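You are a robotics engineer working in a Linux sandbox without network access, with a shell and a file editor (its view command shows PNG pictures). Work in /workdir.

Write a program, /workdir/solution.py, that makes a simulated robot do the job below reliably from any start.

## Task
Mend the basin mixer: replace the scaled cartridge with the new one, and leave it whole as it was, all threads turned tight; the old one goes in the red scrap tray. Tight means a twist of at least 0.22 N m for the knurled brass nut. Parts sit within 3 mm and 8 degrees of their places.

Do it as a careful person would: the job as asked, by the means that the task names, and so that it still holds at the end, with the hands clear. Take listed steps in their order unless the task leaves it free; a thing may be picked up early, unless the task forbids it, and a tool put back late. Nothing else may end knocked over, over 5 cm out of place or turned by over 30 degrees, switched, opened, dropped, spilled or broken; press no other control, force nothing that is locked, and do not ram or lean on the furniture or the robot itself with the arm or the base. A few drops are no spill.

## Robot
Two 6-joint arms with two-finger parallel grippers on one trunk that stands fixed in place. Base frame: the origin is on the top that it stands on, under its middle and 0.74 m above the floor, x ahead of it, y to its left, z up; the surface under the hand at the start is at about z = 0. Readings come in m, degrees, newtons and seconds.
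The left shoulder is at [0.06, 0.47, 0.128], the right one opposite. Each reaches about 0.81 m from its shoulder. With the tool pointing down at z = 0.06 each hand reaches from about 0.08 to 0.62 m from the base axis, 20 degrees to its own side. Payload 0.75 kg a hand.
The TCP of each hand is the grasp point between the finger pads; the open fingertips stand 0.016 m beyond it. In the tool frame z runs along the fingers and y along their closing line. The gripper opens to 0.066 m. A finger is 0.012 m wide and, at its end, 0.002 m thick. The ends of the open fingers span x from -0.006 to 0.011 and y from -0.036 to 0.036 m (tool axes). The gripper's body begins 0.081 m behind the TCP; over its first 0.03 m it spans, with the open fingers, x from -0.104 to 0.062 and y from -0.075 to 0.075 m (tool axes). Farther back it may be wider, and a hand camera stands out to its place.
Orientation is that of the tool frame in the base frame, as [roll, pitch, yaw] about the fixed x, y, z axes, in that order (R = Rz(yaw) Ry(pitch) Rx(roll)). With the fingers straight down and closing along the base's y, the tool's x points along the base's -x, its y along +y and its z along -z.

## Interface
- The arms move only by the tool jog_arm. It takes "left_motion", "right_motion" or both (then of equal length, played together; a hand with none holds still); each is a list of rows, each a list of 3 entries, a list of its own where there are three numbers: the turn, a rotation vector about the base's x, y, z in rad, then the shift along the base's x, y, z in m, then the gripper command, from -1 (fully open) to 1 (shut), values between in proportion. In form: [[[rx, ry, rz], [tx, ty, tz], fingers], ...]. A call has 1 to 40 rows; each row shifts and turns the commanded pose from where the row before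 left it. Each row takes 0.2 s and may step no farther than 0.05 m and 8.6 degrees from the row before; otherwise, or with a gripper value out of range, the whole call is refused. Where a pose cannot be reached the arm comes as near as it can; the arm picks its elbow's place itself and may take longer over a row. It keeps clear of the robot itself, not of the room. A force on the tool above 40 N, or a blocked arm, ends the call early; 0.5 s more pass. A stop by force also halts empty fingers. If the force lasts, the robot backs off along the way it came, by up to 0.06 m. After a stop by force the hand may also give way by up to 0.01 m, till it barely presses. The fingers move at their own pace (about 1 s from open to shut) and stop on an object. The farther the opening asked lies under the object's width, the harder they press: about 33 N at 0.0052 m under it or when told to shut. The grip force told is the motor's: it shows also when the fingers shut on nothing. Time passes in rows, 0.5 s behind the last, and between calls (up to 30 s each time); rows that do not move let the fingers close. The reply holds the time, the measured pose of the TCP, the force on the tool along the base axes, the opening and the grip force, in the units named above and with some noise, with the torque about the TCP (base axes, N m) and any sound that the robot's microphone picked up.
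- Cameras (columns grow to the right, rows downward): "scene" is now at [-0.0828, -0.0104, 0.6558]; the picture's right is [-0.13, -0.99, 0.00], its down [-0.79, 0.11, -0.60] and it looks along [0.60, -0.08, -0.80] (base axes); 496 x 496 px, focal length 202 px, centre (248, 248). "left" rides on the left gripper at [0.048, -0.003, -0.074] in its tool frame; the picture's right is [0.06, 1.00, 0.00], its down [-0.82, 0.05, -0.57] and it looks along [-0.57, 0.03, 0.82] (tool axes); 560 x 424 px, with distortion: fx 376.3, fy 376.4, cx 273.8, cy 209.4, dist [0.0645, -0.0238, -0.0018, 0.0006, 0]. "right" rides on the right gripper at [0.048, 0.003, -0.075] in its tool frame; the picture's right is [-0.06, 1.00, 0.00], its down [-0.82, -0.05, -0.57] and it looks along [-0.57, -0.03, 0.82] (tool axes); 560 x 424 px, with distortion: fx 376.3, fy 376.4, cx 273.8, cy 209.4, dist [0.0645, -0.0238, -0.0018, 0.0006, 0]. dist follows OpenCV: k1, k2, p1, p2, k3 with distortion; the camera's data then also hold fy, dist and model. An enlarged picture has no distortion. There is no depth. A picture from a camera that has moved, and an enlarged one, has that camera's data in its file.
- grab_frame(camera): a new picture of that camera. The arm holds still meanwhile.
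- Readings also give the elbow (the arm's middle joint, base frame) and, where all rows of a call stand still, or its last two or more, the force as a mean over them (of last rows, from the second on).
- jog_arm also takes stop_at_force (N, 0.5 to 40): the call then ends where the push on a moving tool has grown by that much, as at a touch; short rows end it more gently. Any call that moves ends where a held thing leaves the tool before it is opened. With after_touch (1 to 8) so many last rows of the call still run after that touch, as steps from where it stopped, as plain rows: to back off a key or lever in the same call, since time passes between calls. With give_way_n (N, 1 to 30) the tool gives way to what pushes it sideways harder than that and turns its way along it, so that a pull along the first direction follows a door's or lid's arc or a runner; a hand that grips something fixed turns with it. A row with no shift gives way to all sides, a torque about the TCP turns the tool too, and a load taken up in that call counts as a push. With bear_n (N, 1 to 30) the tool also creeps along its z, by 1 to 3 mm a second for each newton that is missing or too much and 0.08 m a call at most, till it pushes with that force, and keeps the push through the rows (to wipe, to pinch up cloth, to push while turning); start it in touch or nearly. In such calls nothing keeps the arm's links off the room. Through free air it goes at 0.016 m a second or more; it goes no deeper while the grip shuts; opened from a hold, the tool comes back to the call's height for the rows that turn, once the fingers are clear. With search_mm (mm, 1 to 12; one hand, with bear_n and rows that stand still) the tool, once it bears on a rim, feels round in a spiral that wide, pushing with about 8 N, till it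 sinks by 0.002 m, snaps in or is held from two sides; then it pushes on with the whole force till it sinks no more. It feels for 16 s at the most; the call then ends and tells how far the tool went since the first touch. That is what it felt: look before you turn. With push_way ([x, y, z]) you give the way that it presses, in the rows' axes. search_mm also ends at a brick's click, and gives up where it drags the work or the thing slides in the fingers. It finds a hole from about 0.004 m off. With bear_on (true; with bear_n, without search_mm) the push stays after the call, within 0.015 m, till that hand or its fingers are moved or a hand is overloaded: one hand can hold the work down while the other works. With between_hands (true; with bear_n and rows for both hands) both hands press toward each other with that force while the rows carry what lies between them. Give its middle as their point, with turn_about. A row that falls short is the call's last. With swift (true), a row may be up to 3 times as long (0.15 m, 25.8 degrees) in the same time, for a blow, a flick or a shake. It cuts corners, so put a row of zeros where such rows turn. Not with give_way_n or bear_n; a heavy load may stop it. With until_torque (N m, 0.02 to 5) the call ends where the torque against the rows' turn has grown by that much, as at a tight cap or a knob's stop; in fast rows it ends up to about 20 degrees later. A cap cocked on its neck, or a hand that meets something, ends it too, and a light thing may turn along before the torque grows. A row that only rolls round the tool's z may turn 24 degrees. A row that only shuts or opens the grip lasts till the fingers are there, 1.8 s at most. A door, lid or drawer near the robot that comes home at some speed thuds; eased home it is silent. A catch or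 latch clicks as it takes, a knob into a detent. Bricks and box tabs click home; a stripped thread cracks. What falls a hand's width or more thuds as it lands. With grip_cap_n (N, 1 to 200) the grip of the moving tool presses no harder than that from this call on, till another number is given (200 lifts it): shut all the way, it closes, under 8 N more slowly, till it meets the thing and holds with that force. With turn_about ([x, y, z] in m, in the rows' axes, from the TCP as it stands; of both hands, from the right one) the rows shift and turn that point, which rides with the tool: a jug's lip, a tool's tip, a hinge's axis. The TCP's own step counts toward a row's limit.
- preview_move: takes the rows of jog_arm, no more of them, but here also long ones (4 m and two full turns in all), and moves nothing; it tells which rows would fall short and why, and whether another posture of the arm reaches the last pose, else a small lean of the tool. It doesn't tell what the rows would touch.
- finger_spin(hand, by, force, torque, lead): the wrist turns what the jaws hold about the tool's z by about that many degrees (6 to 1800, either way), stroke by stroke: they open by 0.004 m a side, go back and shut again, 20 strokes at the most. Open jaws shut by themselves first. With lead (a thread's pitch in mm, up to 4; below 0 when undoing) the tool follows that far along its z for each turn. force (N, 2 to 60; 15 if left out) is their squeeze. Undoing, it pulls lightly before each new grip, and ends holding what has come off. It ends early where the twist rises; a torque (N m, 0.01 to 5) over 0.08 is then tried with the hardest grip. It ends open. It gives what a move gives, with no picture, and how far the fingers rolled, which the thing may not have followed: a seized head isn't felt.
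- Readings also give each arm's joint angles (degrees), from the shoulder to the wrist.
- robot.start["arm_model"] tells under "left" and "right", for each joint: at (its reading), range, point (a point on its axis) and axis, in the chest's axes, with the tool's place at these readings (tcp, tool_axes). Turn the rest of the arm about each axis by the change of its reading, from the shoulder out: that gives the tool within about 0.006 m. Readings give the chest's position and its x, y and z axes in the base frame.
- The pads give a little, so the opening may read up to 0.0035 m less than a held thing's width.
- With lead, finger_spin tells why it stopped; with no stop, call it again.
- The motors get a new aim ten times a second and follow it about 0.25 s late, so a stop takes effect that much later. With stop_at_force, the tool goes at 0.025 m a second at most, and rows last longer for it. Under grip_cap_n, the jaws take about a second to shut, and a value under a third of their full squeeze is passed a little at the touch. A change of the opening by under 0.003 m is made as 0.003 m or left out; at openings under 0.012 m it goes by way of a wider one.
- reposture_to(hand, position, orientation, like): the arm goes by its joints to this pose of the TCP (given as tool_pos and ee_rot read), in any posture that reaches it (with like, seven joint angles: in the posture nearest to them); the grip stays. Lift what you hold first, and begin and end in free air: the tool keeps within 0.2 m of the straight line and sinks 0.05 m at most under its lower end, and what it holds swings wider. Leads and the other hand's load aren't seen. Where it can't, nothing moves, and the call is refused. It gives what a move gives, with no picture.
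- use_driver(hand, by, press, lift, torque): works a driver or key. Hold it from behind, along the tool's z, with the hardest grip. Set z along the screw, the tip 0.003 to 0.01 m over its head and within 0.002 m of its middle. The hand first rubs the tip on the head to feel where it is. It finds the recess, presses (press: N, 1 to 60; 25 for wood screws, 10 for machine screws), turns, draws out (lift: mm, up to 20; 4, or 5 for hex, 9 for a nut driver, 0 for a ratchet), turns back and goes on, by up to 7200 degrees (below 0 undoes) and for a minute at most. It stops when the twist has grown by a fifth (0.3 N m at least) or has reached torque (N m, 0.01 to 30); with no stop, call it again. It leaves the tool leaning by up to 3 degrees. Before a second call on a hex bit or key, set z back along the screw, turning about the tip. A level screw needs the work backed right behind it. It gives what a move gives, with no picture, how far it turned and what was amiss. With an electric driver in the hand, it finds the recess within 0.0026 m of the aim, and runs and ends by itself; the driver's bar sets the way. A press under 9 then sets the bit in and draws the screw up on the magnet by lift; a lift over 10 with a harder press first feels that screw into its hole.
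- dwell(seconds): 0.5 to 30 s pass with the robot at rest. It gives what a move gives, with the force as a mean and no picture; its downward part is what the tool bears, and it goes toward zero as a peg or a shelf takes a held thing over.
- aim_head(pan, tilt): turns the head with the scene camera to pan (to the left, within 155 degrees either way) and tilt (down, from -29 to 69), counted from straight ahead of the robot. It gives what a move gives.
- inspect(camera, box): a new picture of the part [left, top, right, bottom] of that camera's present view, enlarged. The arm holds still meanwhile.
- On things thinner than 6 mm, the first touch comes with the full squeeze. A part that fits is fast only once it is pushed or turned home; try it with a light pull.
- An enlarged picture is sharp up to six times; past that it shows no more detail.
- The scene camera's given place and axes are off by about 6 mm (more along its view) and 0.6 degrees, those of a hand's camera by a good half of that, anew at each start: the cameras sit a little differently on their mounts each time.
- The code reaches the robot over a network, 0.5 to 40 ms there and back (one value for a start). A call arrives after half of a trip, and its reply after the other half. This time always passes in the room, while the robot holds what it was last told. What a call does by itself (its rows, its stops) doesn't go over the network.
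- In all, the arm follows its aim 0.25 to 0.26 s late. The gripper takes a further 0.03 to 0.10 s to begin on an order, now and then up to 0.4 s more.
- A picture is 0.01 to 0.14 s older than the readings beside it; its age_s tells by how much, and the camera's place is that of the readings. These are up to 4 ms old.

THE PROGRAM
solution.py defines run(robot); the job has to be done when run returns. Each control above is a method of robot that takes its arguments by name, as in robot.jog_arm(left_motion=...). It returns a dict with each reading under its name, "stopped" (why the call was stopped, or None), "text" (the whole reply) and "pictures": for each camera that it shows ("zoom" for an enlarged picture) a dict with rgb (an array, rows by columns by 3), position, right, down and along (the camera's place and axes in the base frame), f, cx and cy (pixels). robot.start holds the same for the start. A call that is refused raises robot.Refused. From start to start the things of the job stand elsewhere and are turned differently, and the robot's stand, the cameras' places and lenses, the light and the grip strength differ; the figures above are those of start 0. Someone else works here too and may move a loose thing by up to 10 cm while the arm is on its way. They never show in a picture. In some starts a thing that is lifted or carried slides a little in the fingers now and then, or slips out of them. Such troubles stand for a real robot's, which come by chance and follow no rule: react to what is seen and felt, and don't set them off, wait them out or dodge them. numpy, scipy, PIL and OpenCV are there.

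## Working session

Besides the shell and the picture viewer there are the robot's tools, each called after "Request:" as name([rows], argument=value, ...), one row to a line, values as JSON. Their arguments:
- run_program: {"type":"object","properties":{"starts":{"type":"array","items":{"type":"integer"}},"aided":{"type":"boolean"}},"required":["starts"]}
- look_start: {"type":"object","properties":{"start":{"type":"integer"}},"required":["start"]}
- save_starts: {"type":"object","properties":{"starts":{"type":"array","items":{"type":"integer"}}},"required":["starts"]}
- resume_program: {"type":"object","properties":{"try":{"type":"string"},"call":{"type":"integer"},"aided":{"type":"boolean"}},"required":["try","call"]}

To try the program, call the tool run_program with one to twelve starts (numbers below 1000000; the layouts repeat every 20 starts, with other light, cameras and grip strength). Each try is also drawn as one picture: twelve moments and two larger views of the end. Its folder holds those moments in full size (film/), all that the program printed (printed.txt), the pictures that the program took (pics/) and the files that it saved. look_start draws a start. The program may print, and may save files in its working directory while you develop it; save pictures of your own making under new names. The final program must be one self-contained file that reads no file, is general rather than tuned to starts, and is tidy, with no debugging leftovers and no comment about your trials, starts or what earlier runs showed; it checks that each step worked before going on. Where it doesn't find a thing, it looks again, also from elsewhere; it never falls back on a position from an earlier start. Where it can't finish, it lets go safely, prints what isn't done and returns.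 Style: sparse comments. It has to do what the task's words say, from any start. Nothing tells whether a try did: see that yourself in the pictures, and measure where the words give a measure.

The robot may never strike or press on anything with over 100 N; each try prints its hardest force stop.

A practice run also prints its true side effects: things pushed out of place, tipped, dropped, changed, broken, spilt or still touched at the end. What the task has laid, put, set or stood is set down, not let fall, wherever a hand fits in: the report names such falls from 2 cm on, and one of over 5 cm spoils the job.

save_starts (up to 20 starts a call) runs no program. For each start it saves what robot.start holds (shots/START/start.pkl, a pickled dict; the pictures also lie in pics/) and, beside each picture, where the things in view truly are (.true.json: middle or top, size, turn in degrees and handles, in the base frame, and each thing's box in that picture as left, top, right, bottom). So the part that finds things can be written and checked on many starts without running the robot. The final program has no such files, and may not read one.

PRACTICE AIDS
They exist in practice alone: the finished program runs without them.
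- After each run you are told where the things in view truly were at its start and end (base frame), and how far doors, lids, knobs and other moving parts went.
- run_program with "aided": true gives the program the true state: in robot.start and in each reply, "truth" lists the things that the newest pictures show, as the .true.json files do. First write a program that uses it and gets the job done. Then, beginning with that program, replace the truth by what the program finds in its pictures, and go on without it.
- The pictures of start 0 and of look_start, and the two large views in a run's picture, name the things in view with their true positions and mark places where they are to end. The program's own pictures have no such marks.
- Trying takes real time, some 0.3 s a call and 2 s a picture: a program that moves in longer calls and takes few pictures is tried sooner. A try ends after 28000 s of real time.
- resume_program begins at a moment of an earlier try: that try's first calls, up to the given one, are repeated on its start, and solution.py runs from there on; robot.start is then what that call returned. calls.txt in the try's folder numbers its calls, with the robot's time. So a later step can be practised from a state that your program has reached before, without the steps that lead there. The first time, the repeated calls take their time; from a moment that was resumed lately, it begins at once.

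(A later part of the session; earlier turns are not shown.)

```bash
cd /workdir && cat src/f_hand.py
```

```text
# ---------------------------------------------------------------- handling

CLEARANCE = 20 * MM
STIFFNESS = 1300
PITCH = 1.5 * MM
STROKE = 300 * DEG


def hand_shape(width):
    """Points on the fingers and the gripper's body, each with the room that it needs."""
    rows = [(3 + across * (5 + 0.25 * back), side * (width / MM / 2 + outer * (2 + 0.35 * back)), 16 - back, 1 + 0.08 * back)
            for back, across, side, outer in product((0, 7, 15, 27, 42, 60, 80), (-1, 1), (-1, 1), (0, 1))]
    rows += [(x, y, -81, 5) for x, y in product(np.linspace(-104, 62, 6), np.linspace(-75, 75, 5))]
    rows += [(x, y, -115, 8) for x, y in product((-104, -20, 75), (-75, 0, 75))]
    rows += [(0, 0, -150, 60), (0, 0, -200, 50)]
    rows = np.array(rows) * MM
    return rows[:, :3], rows[:, 3]


class Hand(Arm):
    """An arm that finds its way among the things and handles the parts."""

    def __init__(self, scene, side):
        super().__init__(scene.rig, side)
        self.scene = scene
        self.load = self.hold = self.held_width = None
        self.free_force = np.zeros(3)
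        self.home = frame(flat(self.shoulder) + (0.22, 0, 0.3), hand_turn(0))
        scene.shoulders.append(self.shoulder)

    def spare(self, poses, width, but=None):
        """For each pose, the room to spare around each point of the hand, forearm and load."""
        points, needs = hand_shape(width)
        if self.load:
            points, needs = np.r_[points, apply(self.hold, self.load.hull)], np.r_[needs, np.zeros(len(self.load.hull))]
        joints = self.joints(poses)
        elbows = self.shoulder + Rotation.from_euler("ZY", joints[:, :2]).apply(Z * self.links[0])
        forearm = np.linspace(elbows, apply(poses, [-Z * self.links[2]])[:, 0], 7, axis=1)
        points = np.concatenate([apply(poses, points), forearm], 1)
        return self.scene.gap(points, but or self.load) - np.r_[needs, np.full(7, 0.04)]

    def grasp_costs(self, part, pose):
        """How awkward each of the part's grasps is with the part at this pose."""
        hands = pose @ part.grasps
        costs = np.full(len(hands), np.inf)
        tilts = np.pi - lean_of(hands)
        fitted = self.scene.on_mixer(pose) and lean_of(pose) < 5 * DEG
        usable = np.flatnonzero((abs(hands[:, 2, 1]) < 0.22) & (tilts < (12 if fitted else 58) * DEG))
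        if not part.round:
            usable = usable[abs(part.grasps[usable, 1, 1]) < 0.3]
        for rise in (0, 0.03):
            usable = usable[self.reaches(shifted(hands, Z * rise), 3 * DEG)[usable]]
        if len(usable):
            spare = self.spare(hands[usable], min(2 * part.radius + 0.012, FULL_WIDTH), part)
            joints = self.joints(hands[usable]) / DEG
            costs[usable] = ((tilts[usable] / ((4 if fitted else 15) * DEG)) ** 2 + (joints[:, 3] / 50) ** 2
                             + (joints[:, 5] / 120) ** 4 + np.maximum(3 - joints[:, 2] / 12, 0) ** 2
                             + (np.maximum(0.5 - spare / 0.025, 0) ** 2).sum(1) + np.where(spare.min(1) < 0, np.inf, 0))
        return costs.reshape(len(SPINS), len(PITCHES))

    def plan(self, part, start, goals):
        """The best way to take the part to one of the goals, as cost, grasp and goal."""
        spun = wrap(SPINS - SPINS[:, None])
        taking = self.grasp_costs(part, start)[:, None] + abs(spun)[..., None] * (0.3 if part.round else 1e6)
        best = (1e3, None, None)
        for goal in goals if np.isfinite(taking).any() else ():
            costs = taking + self.grasp_costs(part, goal)
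            first, last, pitch = np.unravel_index(costs.argmin(), costs.shape)
            if costs.min() < best[0]:
                best = costs.min(), part.grasps[first * len(PITCHES) + pitch], goal @ frame(turn=rot(Z * spun[first, last]))
        return best

    def route(self, goal):
        """The shortest way of straight legs that keeps clear of the things."""
        ends = np.array([self.pose, self.leaned(goal)])
        width = self.width if self.load else FULL_WIDTH
        places, rooms = ends[:, :3, 3], self.spare(ends, width).min(1)
        legs = {}

        def leg(a, b):
            key = a.tobytes(), b.tobytes()
            if key not in legs:
                poses = np.array(self.path([a, b]))
                away = norm(poses[:, None, :3, 3] - places, axis=-1)
                lack = np.minimum((rooms + 0.3 * away).min(1), CLEARANCE) - self.spare(poses, width).min(1)
                legs[key] = poses, max(lack.max() - 2 * MM, 0) + (not self.reaches(poses, -5 * DEG).all())
            return legs[key]

        toward = unit(flat(places[1] - places[0]) + X * 1e-6) * 0.07
        sidesteps = [0 * toward] + [rot(Z * angle * DEG) @ toward for angle in range(0, 360, 60)]
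        options = []
        for level, out, back in product(np.arange(places[:, 2].min(), max(places[:, 2].max(), 0.3) + 0.04, 0.025),
                                        sidesteps, sidesteps):
            corners = places[[0, 0, 0, 1, 1, 1]] + [0 * out, out, out, back, back, 0 * back]
            corners[2:4, 2] = np.maximum(corners[2:4, 2], level)
            lengths = norm(np.diff(corners, axis=0), axis=1)
            options.append((lengths.sum() + 0.02 * (lengths > 0).sum(), corners))
        best, way, least = np.inf, None, np.inf
        for length, corners in sorted(options, key=lambda option: option[0]):
            stations = [frame(corner, ends[i // 3, :3, :3]) for i, corner in enumerate(corners)]
            pairs = [(a, b) for a, b in zip(stations, stations[1:]) if (a != b).any()]
            lack = 0
            for pair in pairs:
                if length + 30 * lack < best:
                    lack = max(lack, leg(*pair)[1])
            if length + 30 * lack < best:
                best, way, least = length + 30 * lack, pairs, lack
        if least > CLEARANCE:
            raise Retry("there is no free way")
        return [pose for pair in way for pose in leg(*pair)[0]]

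    def send(self, steps):
        arrived = super().send(steps)
        if self.load and (self.width < self.held_width - 4 * MM or "left the tool" in str(self.rig.state["stopped"])):
            self.load.pose, self.load = self.pose @ self.hold, None
            raise Retry("it slipped out of the fingers")
        if not arrived:
            raise Retry("the arm was stopped")
        return True

    def travel(self, goal):
        self.follow(self.route(goal))

    def park(self):
        if norm((self.pose - self.home)[:3]) > 0.2 or norm((self.pose - self.home)[:3, 3]) > 0.05:
            self.travel(self.home)

    def open_to(self, width):
        self.set_grip(1 - 2 * width / FULL_WIDTH)

    def calibrate(self, stations):
        """Look at the whole mixer from several sides, and fit the arm's errors to what is seen."""
        mixer, nominal, sightings, tips = self.scene.mixer, self.mount, [], []
        for yaw, back, height, tilt in stations:
            yaw = heading(mixer[:3, 3] - self.shoulder) + yaw * DEG
            pose = self.leaned(frame(mixer[:3, 3] + rot(Z * yaw) @ (-back, 0, height), hand_turn(yaw, tilt * DEG)))
            if not self.reaches(pose) or self.spare(pose[None], FULL_WIDTH).min() < CLEARANCE:
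                continue
            self.travel(pose)
            view = self.look(apply(self.pose, Z * 0.025), 0.09)
            view.pose = inv(mixer) @ view.pose
            if sight_mixer(view):
                sightings.append((self.reading, mixer @ view.pose))
            view.pose = nominal
            if sight_fingers(view, self.width):
                tips.append(apply(inv(view.pose), TIP))
            self.fit_errors(sightings, tips, nominal)
        return len(sightings) >= 3

    def settle(self, goal, local, way=-Z):
        """Correct the whole pose, then bring a point of the hand onto the line of the way."""
        goal, target = self.leaned(goal), apply(goal, local)
        shift, turn = (goal - self.pose)[:3, 3], rotvec(goal @ inv(self.pose))
        self.nudge(shift, turn, 2 + int(max(norm(shift) / 0.01, norm(turn) / (5 * DEG))))
        self.centre(local, target, way)

    def centre(self, local, target, way=-Z):
        for _ in range(6):
            miss = target - apply(self.pose, local)
            miss -= way * (miss @ way)
            if norm(miss) < 0.6 * MM:
                return
            self.steer(local, miss)

    def advance(self, local, target, way, step, limit, until=bool):
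        """Step along the way to the target, unless resisted by limit newtons; gives the distance left."""
        for _ in range(60):
            miss = target - apply(self.pose, local)
            left, resistance = miss @ way, (self.free_force - self.force) @ way
            if left < 0.7 * MM or resistance > limit or until():
                break
            miss -= way * left
            if resistance < 6:
                gain = 0.7 * (norm(miss) > 0.4 * MM)
            else:
                gain = 0.4 * (norm(miss) > 1.2 * MM and way[2] > 0)
            length = min(left - 1 * MM, step / (1 + gain * norm(miss) / MM), (limit + 3 - resistance) / STIFFNESS)
            self.steer(local, gain * miss, way * max(length, 1.2 * MM))
        return left

    def relax(self, way):
        """Go back until the hand no longer pushes along the way."""
        for _ in range(8):
            resistance = (self.free_force - self.force) @ way
            if resistance < 2:
                return
            self.nudge(-way * max(resistance / STIFFNESS * 0.9, 2 * MM), rows=2)

    def examine(self, part):
        """Measure a part that should be near its known pose."""
        view = self.look(apply(part.pose, Z * part.height / 2), 0.1)
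        pose, quality = self.scene.identify(view, part, [part.pose], (4 * MM, 4 * MM, 2 * MM), 1 * DEG)
        if quality < SURE:
            wider = self.scene.identify(view, part, [part.pose], (10 * MM, 10 * MM, 5 * MM), 8 * DEG)
            pose, quality = max((pose, quality), wider, key=lambda fit: fit[1])
        if quality < SEEN:
            raise Retry("it is not where it was")
        part.pose = pose

    def feel(self):
        """Measure how the load sits in the fingers."""
        view = self.look(apply(self.pose @ self.hold, Z * self.load.height / 2), 0.09)
        x, y, z = self.pose[:3, :3].T
        turns = y * 3 * DEG, x * 0.7 * DEG, z * (0 if self.load.round else 4 * DEG)
        pose, quality = track(view, self.load, self.pose @ self.hold, (x * 2 * MM, y * 0.4 * MM, z * 3 * MM), turns,
                              self.scene.gap, apply(self.pose, PAD))
        if quality > SEEN:
            self.hold = inv(self.pose) @ pose

    def reach_for(self, part, grasp):
        """Bring the open fingers around the part."""
        girth = part.girth(apply(grasp, PAD)[2])
        self.grip = float(max(1 - 2 * (girth + 0.016) / FULL_WIDTH, OPEN))
        stand_off = frame(-Z * (TIP[2] - apply(inv(grasp), part.hull)[:, 2].min() + 6 * MM))
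        planned = part.pose @ grasp
        self.travel(planned @ stand_off @ frame(-Z * 0.012))
        self.examine(part)
        goal = part.pose @ grasp
        if norm((goal - planned)[:3, 3]) > 0.015 or norm(rotvec(goal @ inv(planned))) > 12 * DEG:
            raise Retry("it has moved")
        way = goal[:3, 2]
        self.settle(goal @ stand_off, PAD, way)
        self.free_force = self.force
        if self.advance(PAD, apply(goal, PAD), way, 6 * MM, 9) > 3 * MM:
            raise Retry("the fingers met something")

    def close_on(self, part):
        self.set_grip(SHUT)
        self.hold = inv(self.pose) @ part.pose
        height = apply(inv(self.hold), PAD)[2]
        if not -4 * MM < self.width - part.girth(height) < 2 * MM:
            raise Retry("the fingers missed it")
        self.hold = shifted(self.hold, -Y * apply(self.hold, Z * height))
        self.load, self.held_width = part, self.width

    def clear_height(self):
        """How high the load's underside must be to pass over what is on the mixer."""
        tops = [apply(part.pose, part.hull)[:, 2].max() for part in self.scene.parts
                if part is not self.load and part.pose is not None and self.scene.on_mixer(part.pose)]
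        return max(tops + [COLLAR[1]]) + 0.012

    def lift(self, limit=32):
        """Raise the load until it is free; tells whether it came."""
        local, start = self.hold[:3, 3], self.pose @ self.hold
        rise = max(self.clear_height() - start[2, 3], 0.012) if self.scene.on_mixer(start) else 0.012
        return self.advance(local, start[:3, 3] + Z * rise, Z, 8 * MM, limit) < 6 * MM

    def release(self):
        """Let go of the load where it is, back off, and look how it rests."""
        part, self.load = self.load, None
        self.relax(-Z)
        part.pose = self.pose @ self.hold
        self.open_to(self.width + 0.016)
        self.back_off(TIP[2] - apply(self.hold, part.hull)[:, 2].min() + 0.015)
        self.examine(part)

    def back_off(self, distance):
        self.nudge(-self.pose[:3, 2] * distance, rows=int(distance / 0.008) + 1)

    def set_down(self, goal):
        self.feel()
        local = apply(self.hold, self.load.centre * Z)
        target = apply(goal, self.load.centre * Z)
        self.settle(shifted(goal, Z * 0.01) @ inv(self.hold), local)
        self.free_force = self.force
        if self.advance(local, target + Z * 4 * MM, -Z, 4 * MM, 10) > 8 * MM:
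            raise Retry("something is in the way")
        self.advance(local, target - Z * 8 * MM, -Z, 2.5 * MM, 4.5)
        self.release()

    def insert(self, seat):
        """Lower the load onto the mixer until it engages, feeling around where it lands on a rim."""
        part = self.load
        start, hover = (shifted(seat, Z * (part.catch + extra)) for extra in (14 * MM, 6 * MM))
        height = max(self.clear_height() - 4 * MM, start[2, 3])
        for offset in [0 * X, 0 * X, *ring(0, 2 * MM, 5)[0]]:
            self.feel()
            self.settle(shifted(seat, offset + Z * (height - part.seat)) @ inv(self.hold), self.hold[:3, 3])
            self.free_force = self.force
            self.advance(self.hold[:3, 3], hover[:3, 3] + offset, -Z, 7 * MM, 8)
            if height > start[2, 3]:
                self.feel()
            self.free_force = np.minimum(self.force, self.free_force + 4)
            if self.advance(self.hold[:3, 3], seat[:3, 3] + offset - Z * 4 * MM, -Z, 3 * MM, 6) > part.catch:
                self.feel()
            if (self.pose @ self.hold - seat)[2, 3] < part.catch - 3 * MM:
                return
            height = start[2, 3]
            self.advance(self.hold[:3, 3], start[:3, 3] + Z * 6 * MM, Z, 8 * MM, 30)
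        raise Retry("it would not go on")

    def push_home(self, local, limit):
        """Push straight down until a snap is heard or the force has reached the limit."""
        self.rig.snapped = False
        self.advance(local, apply(self.pose, local) - Z * (3.5 * MM if self.load else 0.03), -Z, 3 * MM, limit,
                     lambda: self.rig.snapped)
        return self.rig.snapped

    def press(self, part):
        """Push a part home with the shut fingertips."""
        self.set_grip(SHUT)
        top = apply(part.pose, Z * part.height)
        above = frame(top + Z * 0.012, self.pose[:3, :3]) @ frame(-TIP)
        self.travel(shifted(above, Z * 0.012))
        self.settle(above, TIP)
        self.free_force = self.force
        self.advance(TIP, top, -Z, 4 * MM, 6)
        self.push_home(TIP, 29)
        self.relax(-Z)
        self.back_off(0.025)
        self.set_grip(OPEN)
        part.pose = self.scene.seat(part)
        self.examine(part)

    def regrip(self, nut, sense):
        """Take the nut on its thread anew, with a whole stroke ahead in this sense."""
        self.load = None
        self.open_to(2 * nut.radius + 0.011)
        self.roll(-sense * STROKE / 2 - self.joints(self.reading)[5], stride=23 * DEG)
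        target = self.scene.seat(nut)[:3, 3] + Z * 11 * MM
        way = Z * np.sign(target - apply(self.pose, PAD))
        if (target - apply(self.pose, PAD)) @ way > 1.5 * MM:
            self.advance(PAD * Z, target, way, 3 * MM, 9)
        self.centre(PAD * Z, target)
        self.close_on(nut)

    def unscrew(self, nut, angle):
        """Undo the nut by at least this angle, and on until it lifts off."""
        for _ in range(10):
            if angle <= 0:
                if self.lift(12):
                    return
                self.relax(Z)
            self.regrip(nut, -1)
            rise = PITCH * STROKE / (2 * np.pi)
            self.roll(-STROKE, -rise)
            nut.pose = turned(shifted(nut.pose, Z * rise), Z * STROKE, nut.middle)
            self.hold = inv(self.pose) @ nut.pose
            angle -= STROKE
        raise Retry("it does not come off")

    def tighten(self, nut, free_angle):
        """Screw the nut down, in smaller turns toward the end; gives the twist that it took."""
        done, most = 0.0, 0.0
        idle = []
        for _ in range(8):
            self.regrip(nut, 1)
            self.load = None
            bearing = 0.0
            while self.joints(self.order)[5] < STROKE / 2 - DEG and most < 0.42 and bearing < 30 * DEG:
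                twist = self.twist - np.median(idle or self.twist)
                most = max(most, twist)
                step = (2.5 if twist > 0.12 else 60 if done < free_angle - 130 * DEG else 6) * DEG
                step = min(step, STROKE / 2 - self.joints(self.order)[5])
                bearing = bearing + step if twist > 0.12 else 0.0
                if most < 0.42:
                    self.roll(step, PITCH * step / (2 * np.pi))
                    done += step
                    idle += [self.twist] * (not bearing)
            if most >= 0.42 or bearing >= 30 * DEG:
                break
        self.roll(self.joints(self.reading)[5] - self.joints(self.order)[5])
        self.open_to(2 * nut.radius + 0.014)
        self.back_off(0.03)
        self.roll(-self.joints(self.reading)[5], stride=23 * DEG)
        nut.pose = self.scene.seat(nut)
        self.examine(nut)
        return most

    def let_go(self):
        """Get the hand empty and clear, setting down whatever it holds."""
        if self.load:
            self.free_force = self.force
            self.advance(PAD, flat(apply(self.pose, PAD)), -Z, 5 * MM, 8)
            self.load.pose, self.load = self.pose @ self.hold, None
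        self.relax(-Z)
        self.set_grip(OPEN)
        if self.spare(self.pose[None], FULL_WIDTH).min() < CLEARANCE:
            self.back_off(0.035)
```

```bash
cd /workdir && cat src/g_job.py dev/harness.py dev/trace.py
```

```text
# ---------------------------------------------------------------- job

NEAR_STATIONS = [(0, 0.12, 0.27, 8), (-45, 0.06, 0.23, 0), (-100, 0.06, 0.23, 0), (-140, 0.06, 0.23, 0),
                 (0, 0.06, 0.23, 0), (45, 0.06, 0.225, 0), (90, 0.06, 0.225, 0), (30, 0.06, 0.28, -5)]
FAR_STATIONS = [(0, 0.34, 0.41, 26), (0, 0.2, 0.34, 18), (-25, 0.2, 0.31, 22), (0, 0.12, 0.28, 15),
                (25, 0.2, 0.31, 22), (15, 0.27, 0.35, 25)]
THREAD = 1100 * DEG
TIGHT = 0.28


class Job:
    def __init__(self, robot):
        self.rig = Rig(robot)
        self.scene = Scene(self.rig)
        self.hands = [Hand(self.scene, side) for side in ("left", "right")]
        self.hand = self.fitter = self.hands[0]
        self.lever, self.cover, self.nut, self.old, self.new = self.scene.parts
        self.wound, self.fast = THREAD, set()

    def steps(self):
        yield "find the mixer", self.prepare
        for part in (self.lever, self.cover, self.nut):
            yield f"take off the {part.name}", partial(self.repeat, self.lay_aside, self.is_off, part)
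        yield "put the old cartridge in the tray", partial(self.repeat, self.scrap, self.is_scrapped, self.old)
        for part in (self.new, self.nut, self.cover, self.lever):
            yield f"fit the {part.name}", partial(self.repeat, self.fit, self.is_fitted, part)
        yield "check the tray and clear the hands", self.finish

    def prepare(self):
        for hand in self.hands:
            hand.follow(hand.path([hand.pose, shifted(hand.pose, Z * 0.02), hand.home]))
        self.scene.survey()
        for part in (self.lever, self.cover, self.nut, self.old):
            part.pose = self.scene.seat(part)
        self.hands.sort(key=lambda hand: -norm(hand.shoulder - self.scene.mixer[:3, 3]))
        self.fitter = self.hands[1]
        for hand, stations in zip(self.hands, (FAR_STATIONS, NEAR_STATIONS)):
            if not self.use(hand).calibrate(stations):
                raise Failed("a hand's camera did not make out the mixer")
        self.find(self.new)

    def finish(self):
        self.hand.park()

    def use(self, hand):
        if hand is not self.hand:
            self.hand.park()
        self.hand = hand
        return hand

    def is_off(self, part):
        return not self.scene.on_mixer(part.pose)

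    def is_scrapped(self, part):
        return self.scene.in_tray(part.middle, 0.012) and part.middle[2] < 0.032

    def is_engaged(self, part):
        miss = inv(self.scene.seat(part)) @ part.pose
        return (norm(miss[:2, 3]) < 2.5 * MM and miss[2, 3] < part.catch - 2 * MM and lean_of(miss) < 9 * DEG
                and (part.round or abs(heading(miss[:, 0])) < 5.5 * DEG))

    def is_fitted(self, part):
        return (self.is_engaged(part) and part.pose[2, 3] < part.seat + 1.7 * MM and lean_of(part.pose) < 4 * DEG
                and (part in self.fast or part not in (self.nut, self.lever)))

    def repeat(self, step, is_done, part):
        """Work at a step until its result is seen, finding the part anew after each mishap."""
        lost = False
        for _ in range(14):
            try:
                if lost:
                    self.unload()
                    self.find(part)
                    lost = False
                if is_done(part):
                    return
                step(part)
            except Retry as trouble:
                print(f"The {part.name}: {trouble}; trying again.")
                lost = True
        raise Failed(f"too many mishaps with the {part.name}")

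    def unload(self):
        """Empty the hand, standing its load on the nearest free spot if that can be done."""
        hand, part = self.hand, self.hand.load
        with suppress(Retry):
            if part and hand.lift():
                held = hand.pose @ hand.hold
                for spot in sorted(self.scene.free_spots(part, 0.06), key=lambda spot: norm(spot - held[:3, 3])):
                    goal = part.resting(held[:3, :3], spot)
                    above = shifted(goal, Z * 0.022) @ inv(hand.hold)
                    if norm(flat(spot - held[:3, 3])) > 0.08 and hand.reaches(above) and hand.spare(above[None], hand.width).min() > 0.01:
                        hand.travel(above)
                        hand.set_down(goal)
                        break
        hand.let_go()

    def find(self, part):
        """Look for a part with the head camera, then from close by with a hand's."""
        scene, top = self.scene, apply(self.scene.mixer, Z * 0.14)
        last, part.pose = top if part.pose is None else part.middle, None
        self.hand.park()
        places = scene.suspects(part) + [top] * int(0 < norm(last - top) < 0.1)
        places.sort(key=lambda place: norm(place - last))
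        for look, tilts, needed in ((self.rig.look, [4], SURE), (self.peer, [4, 20], SEEN)):
            fits = []
            for place in places:
                view = look(place + Z * 0.02, 0.16)
                for tilt in tilts:
                    fits.append((*scene.search(view, part, place, tilt * DEG), place))
                    if fits[-1][1] > SURE:
                        part.pose = fits[-1][0]
                        return
            fits.sort(key=lambda fit: -fit[1])
            if fits and fits[0][1] > needed:
                part.pose = fits[0][0]
                return
            places = [fit[2] for fit in fits] + scene.hidden_places()
        raise Failed(f"the {part.name} was not found")

    def peer(self, point, span):
        """Look at a point from above with the nearer hand's camera."""
        hand = self.use(min(self.hands, key=lambda hand: norm(hand.shoulder - point)))
        yaw = heading(point - hand.shoulder)
        hand.travel(frame(flat(point) + rot(Z * yaw) @ (-0.08, 0, 0.24), hand_turn(yaw)))
        return hand.look(point, span)

    def lay_aside(self, part):
        mixer, shoulder = self.scene.mixer[:3, 3], flat(self.fitter.shoulder)
        anchor = mixer + unit(shoulder - mixer) * 0.13
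        spots = [spot for spot in self.scene.free_spots(part, 0.06 if part.round else 0.08) if norm(spot - shoulder) > 0.22]
        spots.sort(key=lambda spot: norm(spot - anchor))
        self.move(part, ([part.resting(self.scene.mixer[:3, :3], spot)] for spot in spots), [self.fitter])

    def scrap(self, part):
        if self.scene.tray is None:
            self.hand.park()
            self.scene.tray = find_tray(self.scene.overview())
        spots = apply(self.scene.tray, [(x, 0, TRAY_FLOOR) for x in (0, -0.02, 0.02)])
        self.move(part, [[frame(spot) for spot in spots]], self.hands)

    def fit(self, part):
        if not self.is_engaged(part) or part is self.cover:
            self.move(part, [[self.scene.seat(part)]], [self.fitter])
        elif part is self.nut:
            yaw = heading(part.middle - self.fitter.shoulder)
            self.fitter.reach_for(part, frame(Z * part.pinch, part.pose[:3, :3].T @ hand_turn(yaw)) @ frame(-PAD * Z))
            if self.fitter.tighten(part, THREAD - self.wound) > TIGHT:
                self.fast.add(part)
            self.wound = THREAD
        else:
            self.fitter.press(part)
            self.fast.add(part)

    def best_plan(self, part, start, goals, hands):
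        return min(((*hand.plan(part, start, goals), hand) for hand in hands), key=lambda plan: plan[0])

    def move(self, part, choices, hands):
        """Take the part to the first choice of goals that can be reached, or else a stage nearer."""
        for goals in choices:
            cost, grasp, goal, hand = self.best_plan(part, part.pose, goals, hands)
            if grasp is not None:
                break
        else:
            cost, grasp, goal, hand = self.stopover(part, goals, hands)
        self.use(hand).reach_for(part, grasp)
        self.fast.discard(part)
        if part is self.nut and self.is_engaged(part):
            hand.close_on(part)
            hand.unscrew(part, self.wound)
            self.wound = 0
        else:
            hand.close_on(part)
            if not hand.lift():
                raise Retry("it is stuck")
        if self.scene.on_mixer(goal):
            hand.travel(shifted(goal, Z * (hand.clear_height() + 9 * MM - part.seat)) @ inv(hand.hold))
            hand.insert(goal)
            if part in (self.new, self.lever) and hand.push_home(PAD, 20 if part is self.lever else 10):
                self.fast.add(part)
            hand.release()
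        else:
            if self.scene.in_tray(goal[:3, 3]):
                hand.travel(shifted(goal, Z * 0.05) @ inv(hand.hold))
                self.scene.tray = find_tray(hand.look())
                if not self.scene.in_tray(goal[:3, 3], 0.03):
                    raise Retry("the tray has moved")
            hand.travel(shifted(goal, Z * 0.022) @ inv(hand.hold))
            hand.set_down(goal)

    def stopover(self, part, goals, hands):
        """A plan that stands the part where it can be taken on to a goal."""
        spots = sorted(self.scene.free_spots(part, 0.05),
                       key=lambda spot: norm(spot - flat(part.middle)) + norm(spot - flat(goals[0][:3, 3])))
        plans = []
        for rank, spot in enumerate(spots[:60]):
            stop = part.resting(self.scene.mixer[:3, :3], spot)
            onward = self.best_plan(part, stop, goals, hands)
            if onward[1] is not None:
                cost, *plan = self.best_plan(part, part.pose, [stop], self.hands)
                if plan[0] is not None:
                    plans.append((cost + onward[0] + 0.1 * rank, *plan))
            if len(plans) == 10:
                break
        if not plans:
            raise Failed(f"the {part.name} is out of reach")
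        return min(plans, key=lambda plan: plan[0])


def run(robot):
    job = Job(robot)
    steps = list(job.steps())
    try:
        while steps:
            steps[0][1]()
            del steps[0]
    except (Failed, Retry, robot.Refused) as trouble:
        print(f"Stopped: {trouble}. Not done: {'; '.join(name for name, _ in steps)}.")
        for tidy in (job.unload, job.hand.park):
            with suppress(Retry, robot.Refused):
                tidy()
    else:
        print("The mixer is mended.")


# ================= DEV HARNESS
import pickle, builtins, time, traceback, os
np.set_printoptions(precision=4, suppress=True, linewidth=200)
def dbg(*a):
    with open('out.txt','a') as f: builtins.print(f'[{Logged.n}]',*a,file=f)
class Logged:
    n=0; log=[]; cur=None
    def __init__(s,robot):
        s._r=robot; s.start=robot.start; s.Refused=robot.Refused; Logged.cur=s
        Logged.log.append((0,'start',{},s.pack(robot.start)))
    def pack(s,r):
        q=dict(r); q['pictures']={c:dict(p,rgb=cv2.imencode('.png',p['rgb'])[1]) for c,p in r.get('pictures',{}).items()}
        return q
    def __getattr__(s,name):
        def f(**kw):
            r=getattr(s._r,name)(**kw); Logged.n+=1
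            Logged.log.append((Logged.n,name,kw,s.pack(r)))
            if r.get('stopped') and 'as much as was asked' not in r['stopped']: dbg('STOP',r['stopped'][:140])
            if 'heard' in r: dbg('HEARD',r['heard'])
            return r
        return f
_zoom=Rig.zoom
def zoom(s,camera,pose,*a,**k):
    v=_zoom(s,camera,pose,*a,**k); Logged.log[-1][3]['pose']=pose.copy(); Logged.log[-1][3]['grey']=v.grey; v.n=Logged.n
    return v
Rig.zoom=zoom
def logged(fn):
    def run(robot):
        t=time.process_time(); w=time.time()
        try: fn(Logged(robot))
        except Exception: dbg(traceback.format_exc()); builtins.print('EXC',traceback.format_exc()[-300:])
        dbg('cpu',round(time.process_time()-t,1),'wall',round(time.time()-w))
        pickle.dump(Logged.log,open('log.pkl','wb'))
    return run
import functools
def _st(h):
    p=h.pose; s=f'F={h.force} Tz={h.twist} w={h.width*1e3:.1f} pad={(apply(p,PAD)*1e3).round(1)} tilt={180-lean_of(p)/DEG:.1f}'
    if h.load: s+=f' load={_ps(p@h.hold)}'
    return s
def _ps(p):
    return 'None' if p is None else f'{(p[:3,3]*1e3).round(1)} lean {lean_of(p)/DEG:.1f} yaw {heading(p[:,0])/DEG:.1f}'
_NAMES={'lever':'mixer lever','cover':'chrome cover','nut':'knurled brass nut','old cartridge':'scaled cartridge','new cartridge':'new cartridge'}
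def _truth(scene,part):
    for n,name,kw,r in Logged.log[::-1][:1]:
        for t in r.get('truth',[]):
            if t['name']==_NAMES[part.name] and 'centre' in t:
                m=[u for u in Logged.log[0][3]['truth'] if u['name']=='chrome cover'][0]['centre']
                c=apply(scene.mixer,np.array(t['centre'])-flat(m))
                return f"TRUE c={(c*1e3).round(1)} foot={t['foot_top_z'][0]} tilt={t['tilt']} yaw={t['yaw']}"
    return ''
def _wrap(cls,name,show=None,before=None):
    fn=getattr(cls,name)
    @functools.wraps(fn)
    def g(s,*a,**k):
        t=time.process_time()
        if before: dbg('>',name,before(s,*a,**k))
        try: r=fn(s,*a,**k)
        except (Retry,Failed) as e: dbg('!',name,type(e).__name__,e); raise
        t=time.process_time()-t
        if show: dbg(name,show(s,r,*a,**k),f'cpu {t:.1f}' if t>1 else '')
        return r
    setattr(cls,name,g)
_track=track
def track(view,part,pose,*a,**k):
    r=_track(view,part,pose,*a,**k); track.q=r[1]; Logged.log[view.n][3].setdefault('tracks',[]).append((part.name,pose,r,a[:2],a[3:])); Logged.log[view.n][3]['clear']=np.packbits(view.clear)
    return r
_wrap(Hand,'steer',lambda s,r,local,miss,step=0*X: f'    . miss={(miss*1e3).round(1)} step={norm(step)*1e3:.1f} at={(apply(s.pose,local)*1e3).round(1)} F={s.force} w={s.width*1e3:.1f}')
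_wrap(Hand,'roll',lambda s,r,angle,*a,**k: f'    . {angle/DEG:.1f} q6={s.joints(s.reading)[5]/DEG:.1f} '+_st(s))
for _n in('travel','settle','relax','close_on','lift','let_go','back_off'): _wrap(Hand,_n,lambda s,r,*a,**k: _st(s))
_wrap(Hand,'advance',lambda s,r,*a: f'left={r*1e3:.1f} limit={a[-1]} '+_st(s))
_wrap(Hand,'examine',lambda s,r,part: f'q={track.q:.2f} {_ps(part.pose)} {_truth(s.scene,part)}')
_wrap(Hand,'feel',lambda s,r: f'q={track.q:.2f} hold={(s.hold[:3,3]*1e3).round(1)} {_ps(s.pose@s.hold)} {_truth(s.scene,s.load)}')
_wrap(Hand,'calibrate',lambda s,r,*a: f'{s.side} {r} {(s.errors[:10]/DEG).round(2)} {(s.errors[10:]*1e3).round(1)}')
_wrap(Hand,'fit_errors',lambda s,r,S,T,n: f'    . {len(S)} {len(T)} {r}')
_wrap(Hand,'reach_for',None,lambda s,part,g: f'{s.side} {part.name} at {_ps(part.pose)} pitch {180-lean_of(g)/DEG:.0f} q={(s.joints(part.pose@g)/DEG).round()}')
_wrap(Hand,'tighten',lambda s,r,*a: f'{r:.2f}')
for _n in('set_down','insert'): _wrap(Hand,_n,None,lambda s,g,*a:_ps(g))
_wrap(Hand,'press',None,lambda s,p:p.name)
_wrap(Scene,'survey',lambda s,r: f'mixer {_ps(s.mixer)} tray {_ps(s.tray)} leaflet {_ps(s.leaflet)}')
_wrap(Job,'find',lambda s,r,part: f'{part.name} {_ps(part.pose)} {_truth(s.scene,part)}')
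_wrap(Job,'stopover',lambda s,r,*a: f'{r[0]:.1f} {_ps(r[2])}')
_wrap(Job,'repeat',None,lambda s,step,d,part: f'=========== {step.__name__} {part.name}')
_wrap(Scene,'search',lambda s,r,v,part,place,tilt: f'{(place*1e3).round()} q={r[1]:.2f} {_ps(r[0])} {_truth(s,part)}')
_wrap(Hand,'push_home',lambda s,r,*a: f'{r}')
_ft=find_tray
def find_tray(v):
    r=_ft(v); dbg('tray',_ps(r)); return r
def print(*a): dbg('PRINT',*a); builtins.print(*a)
run=logged(run)
```

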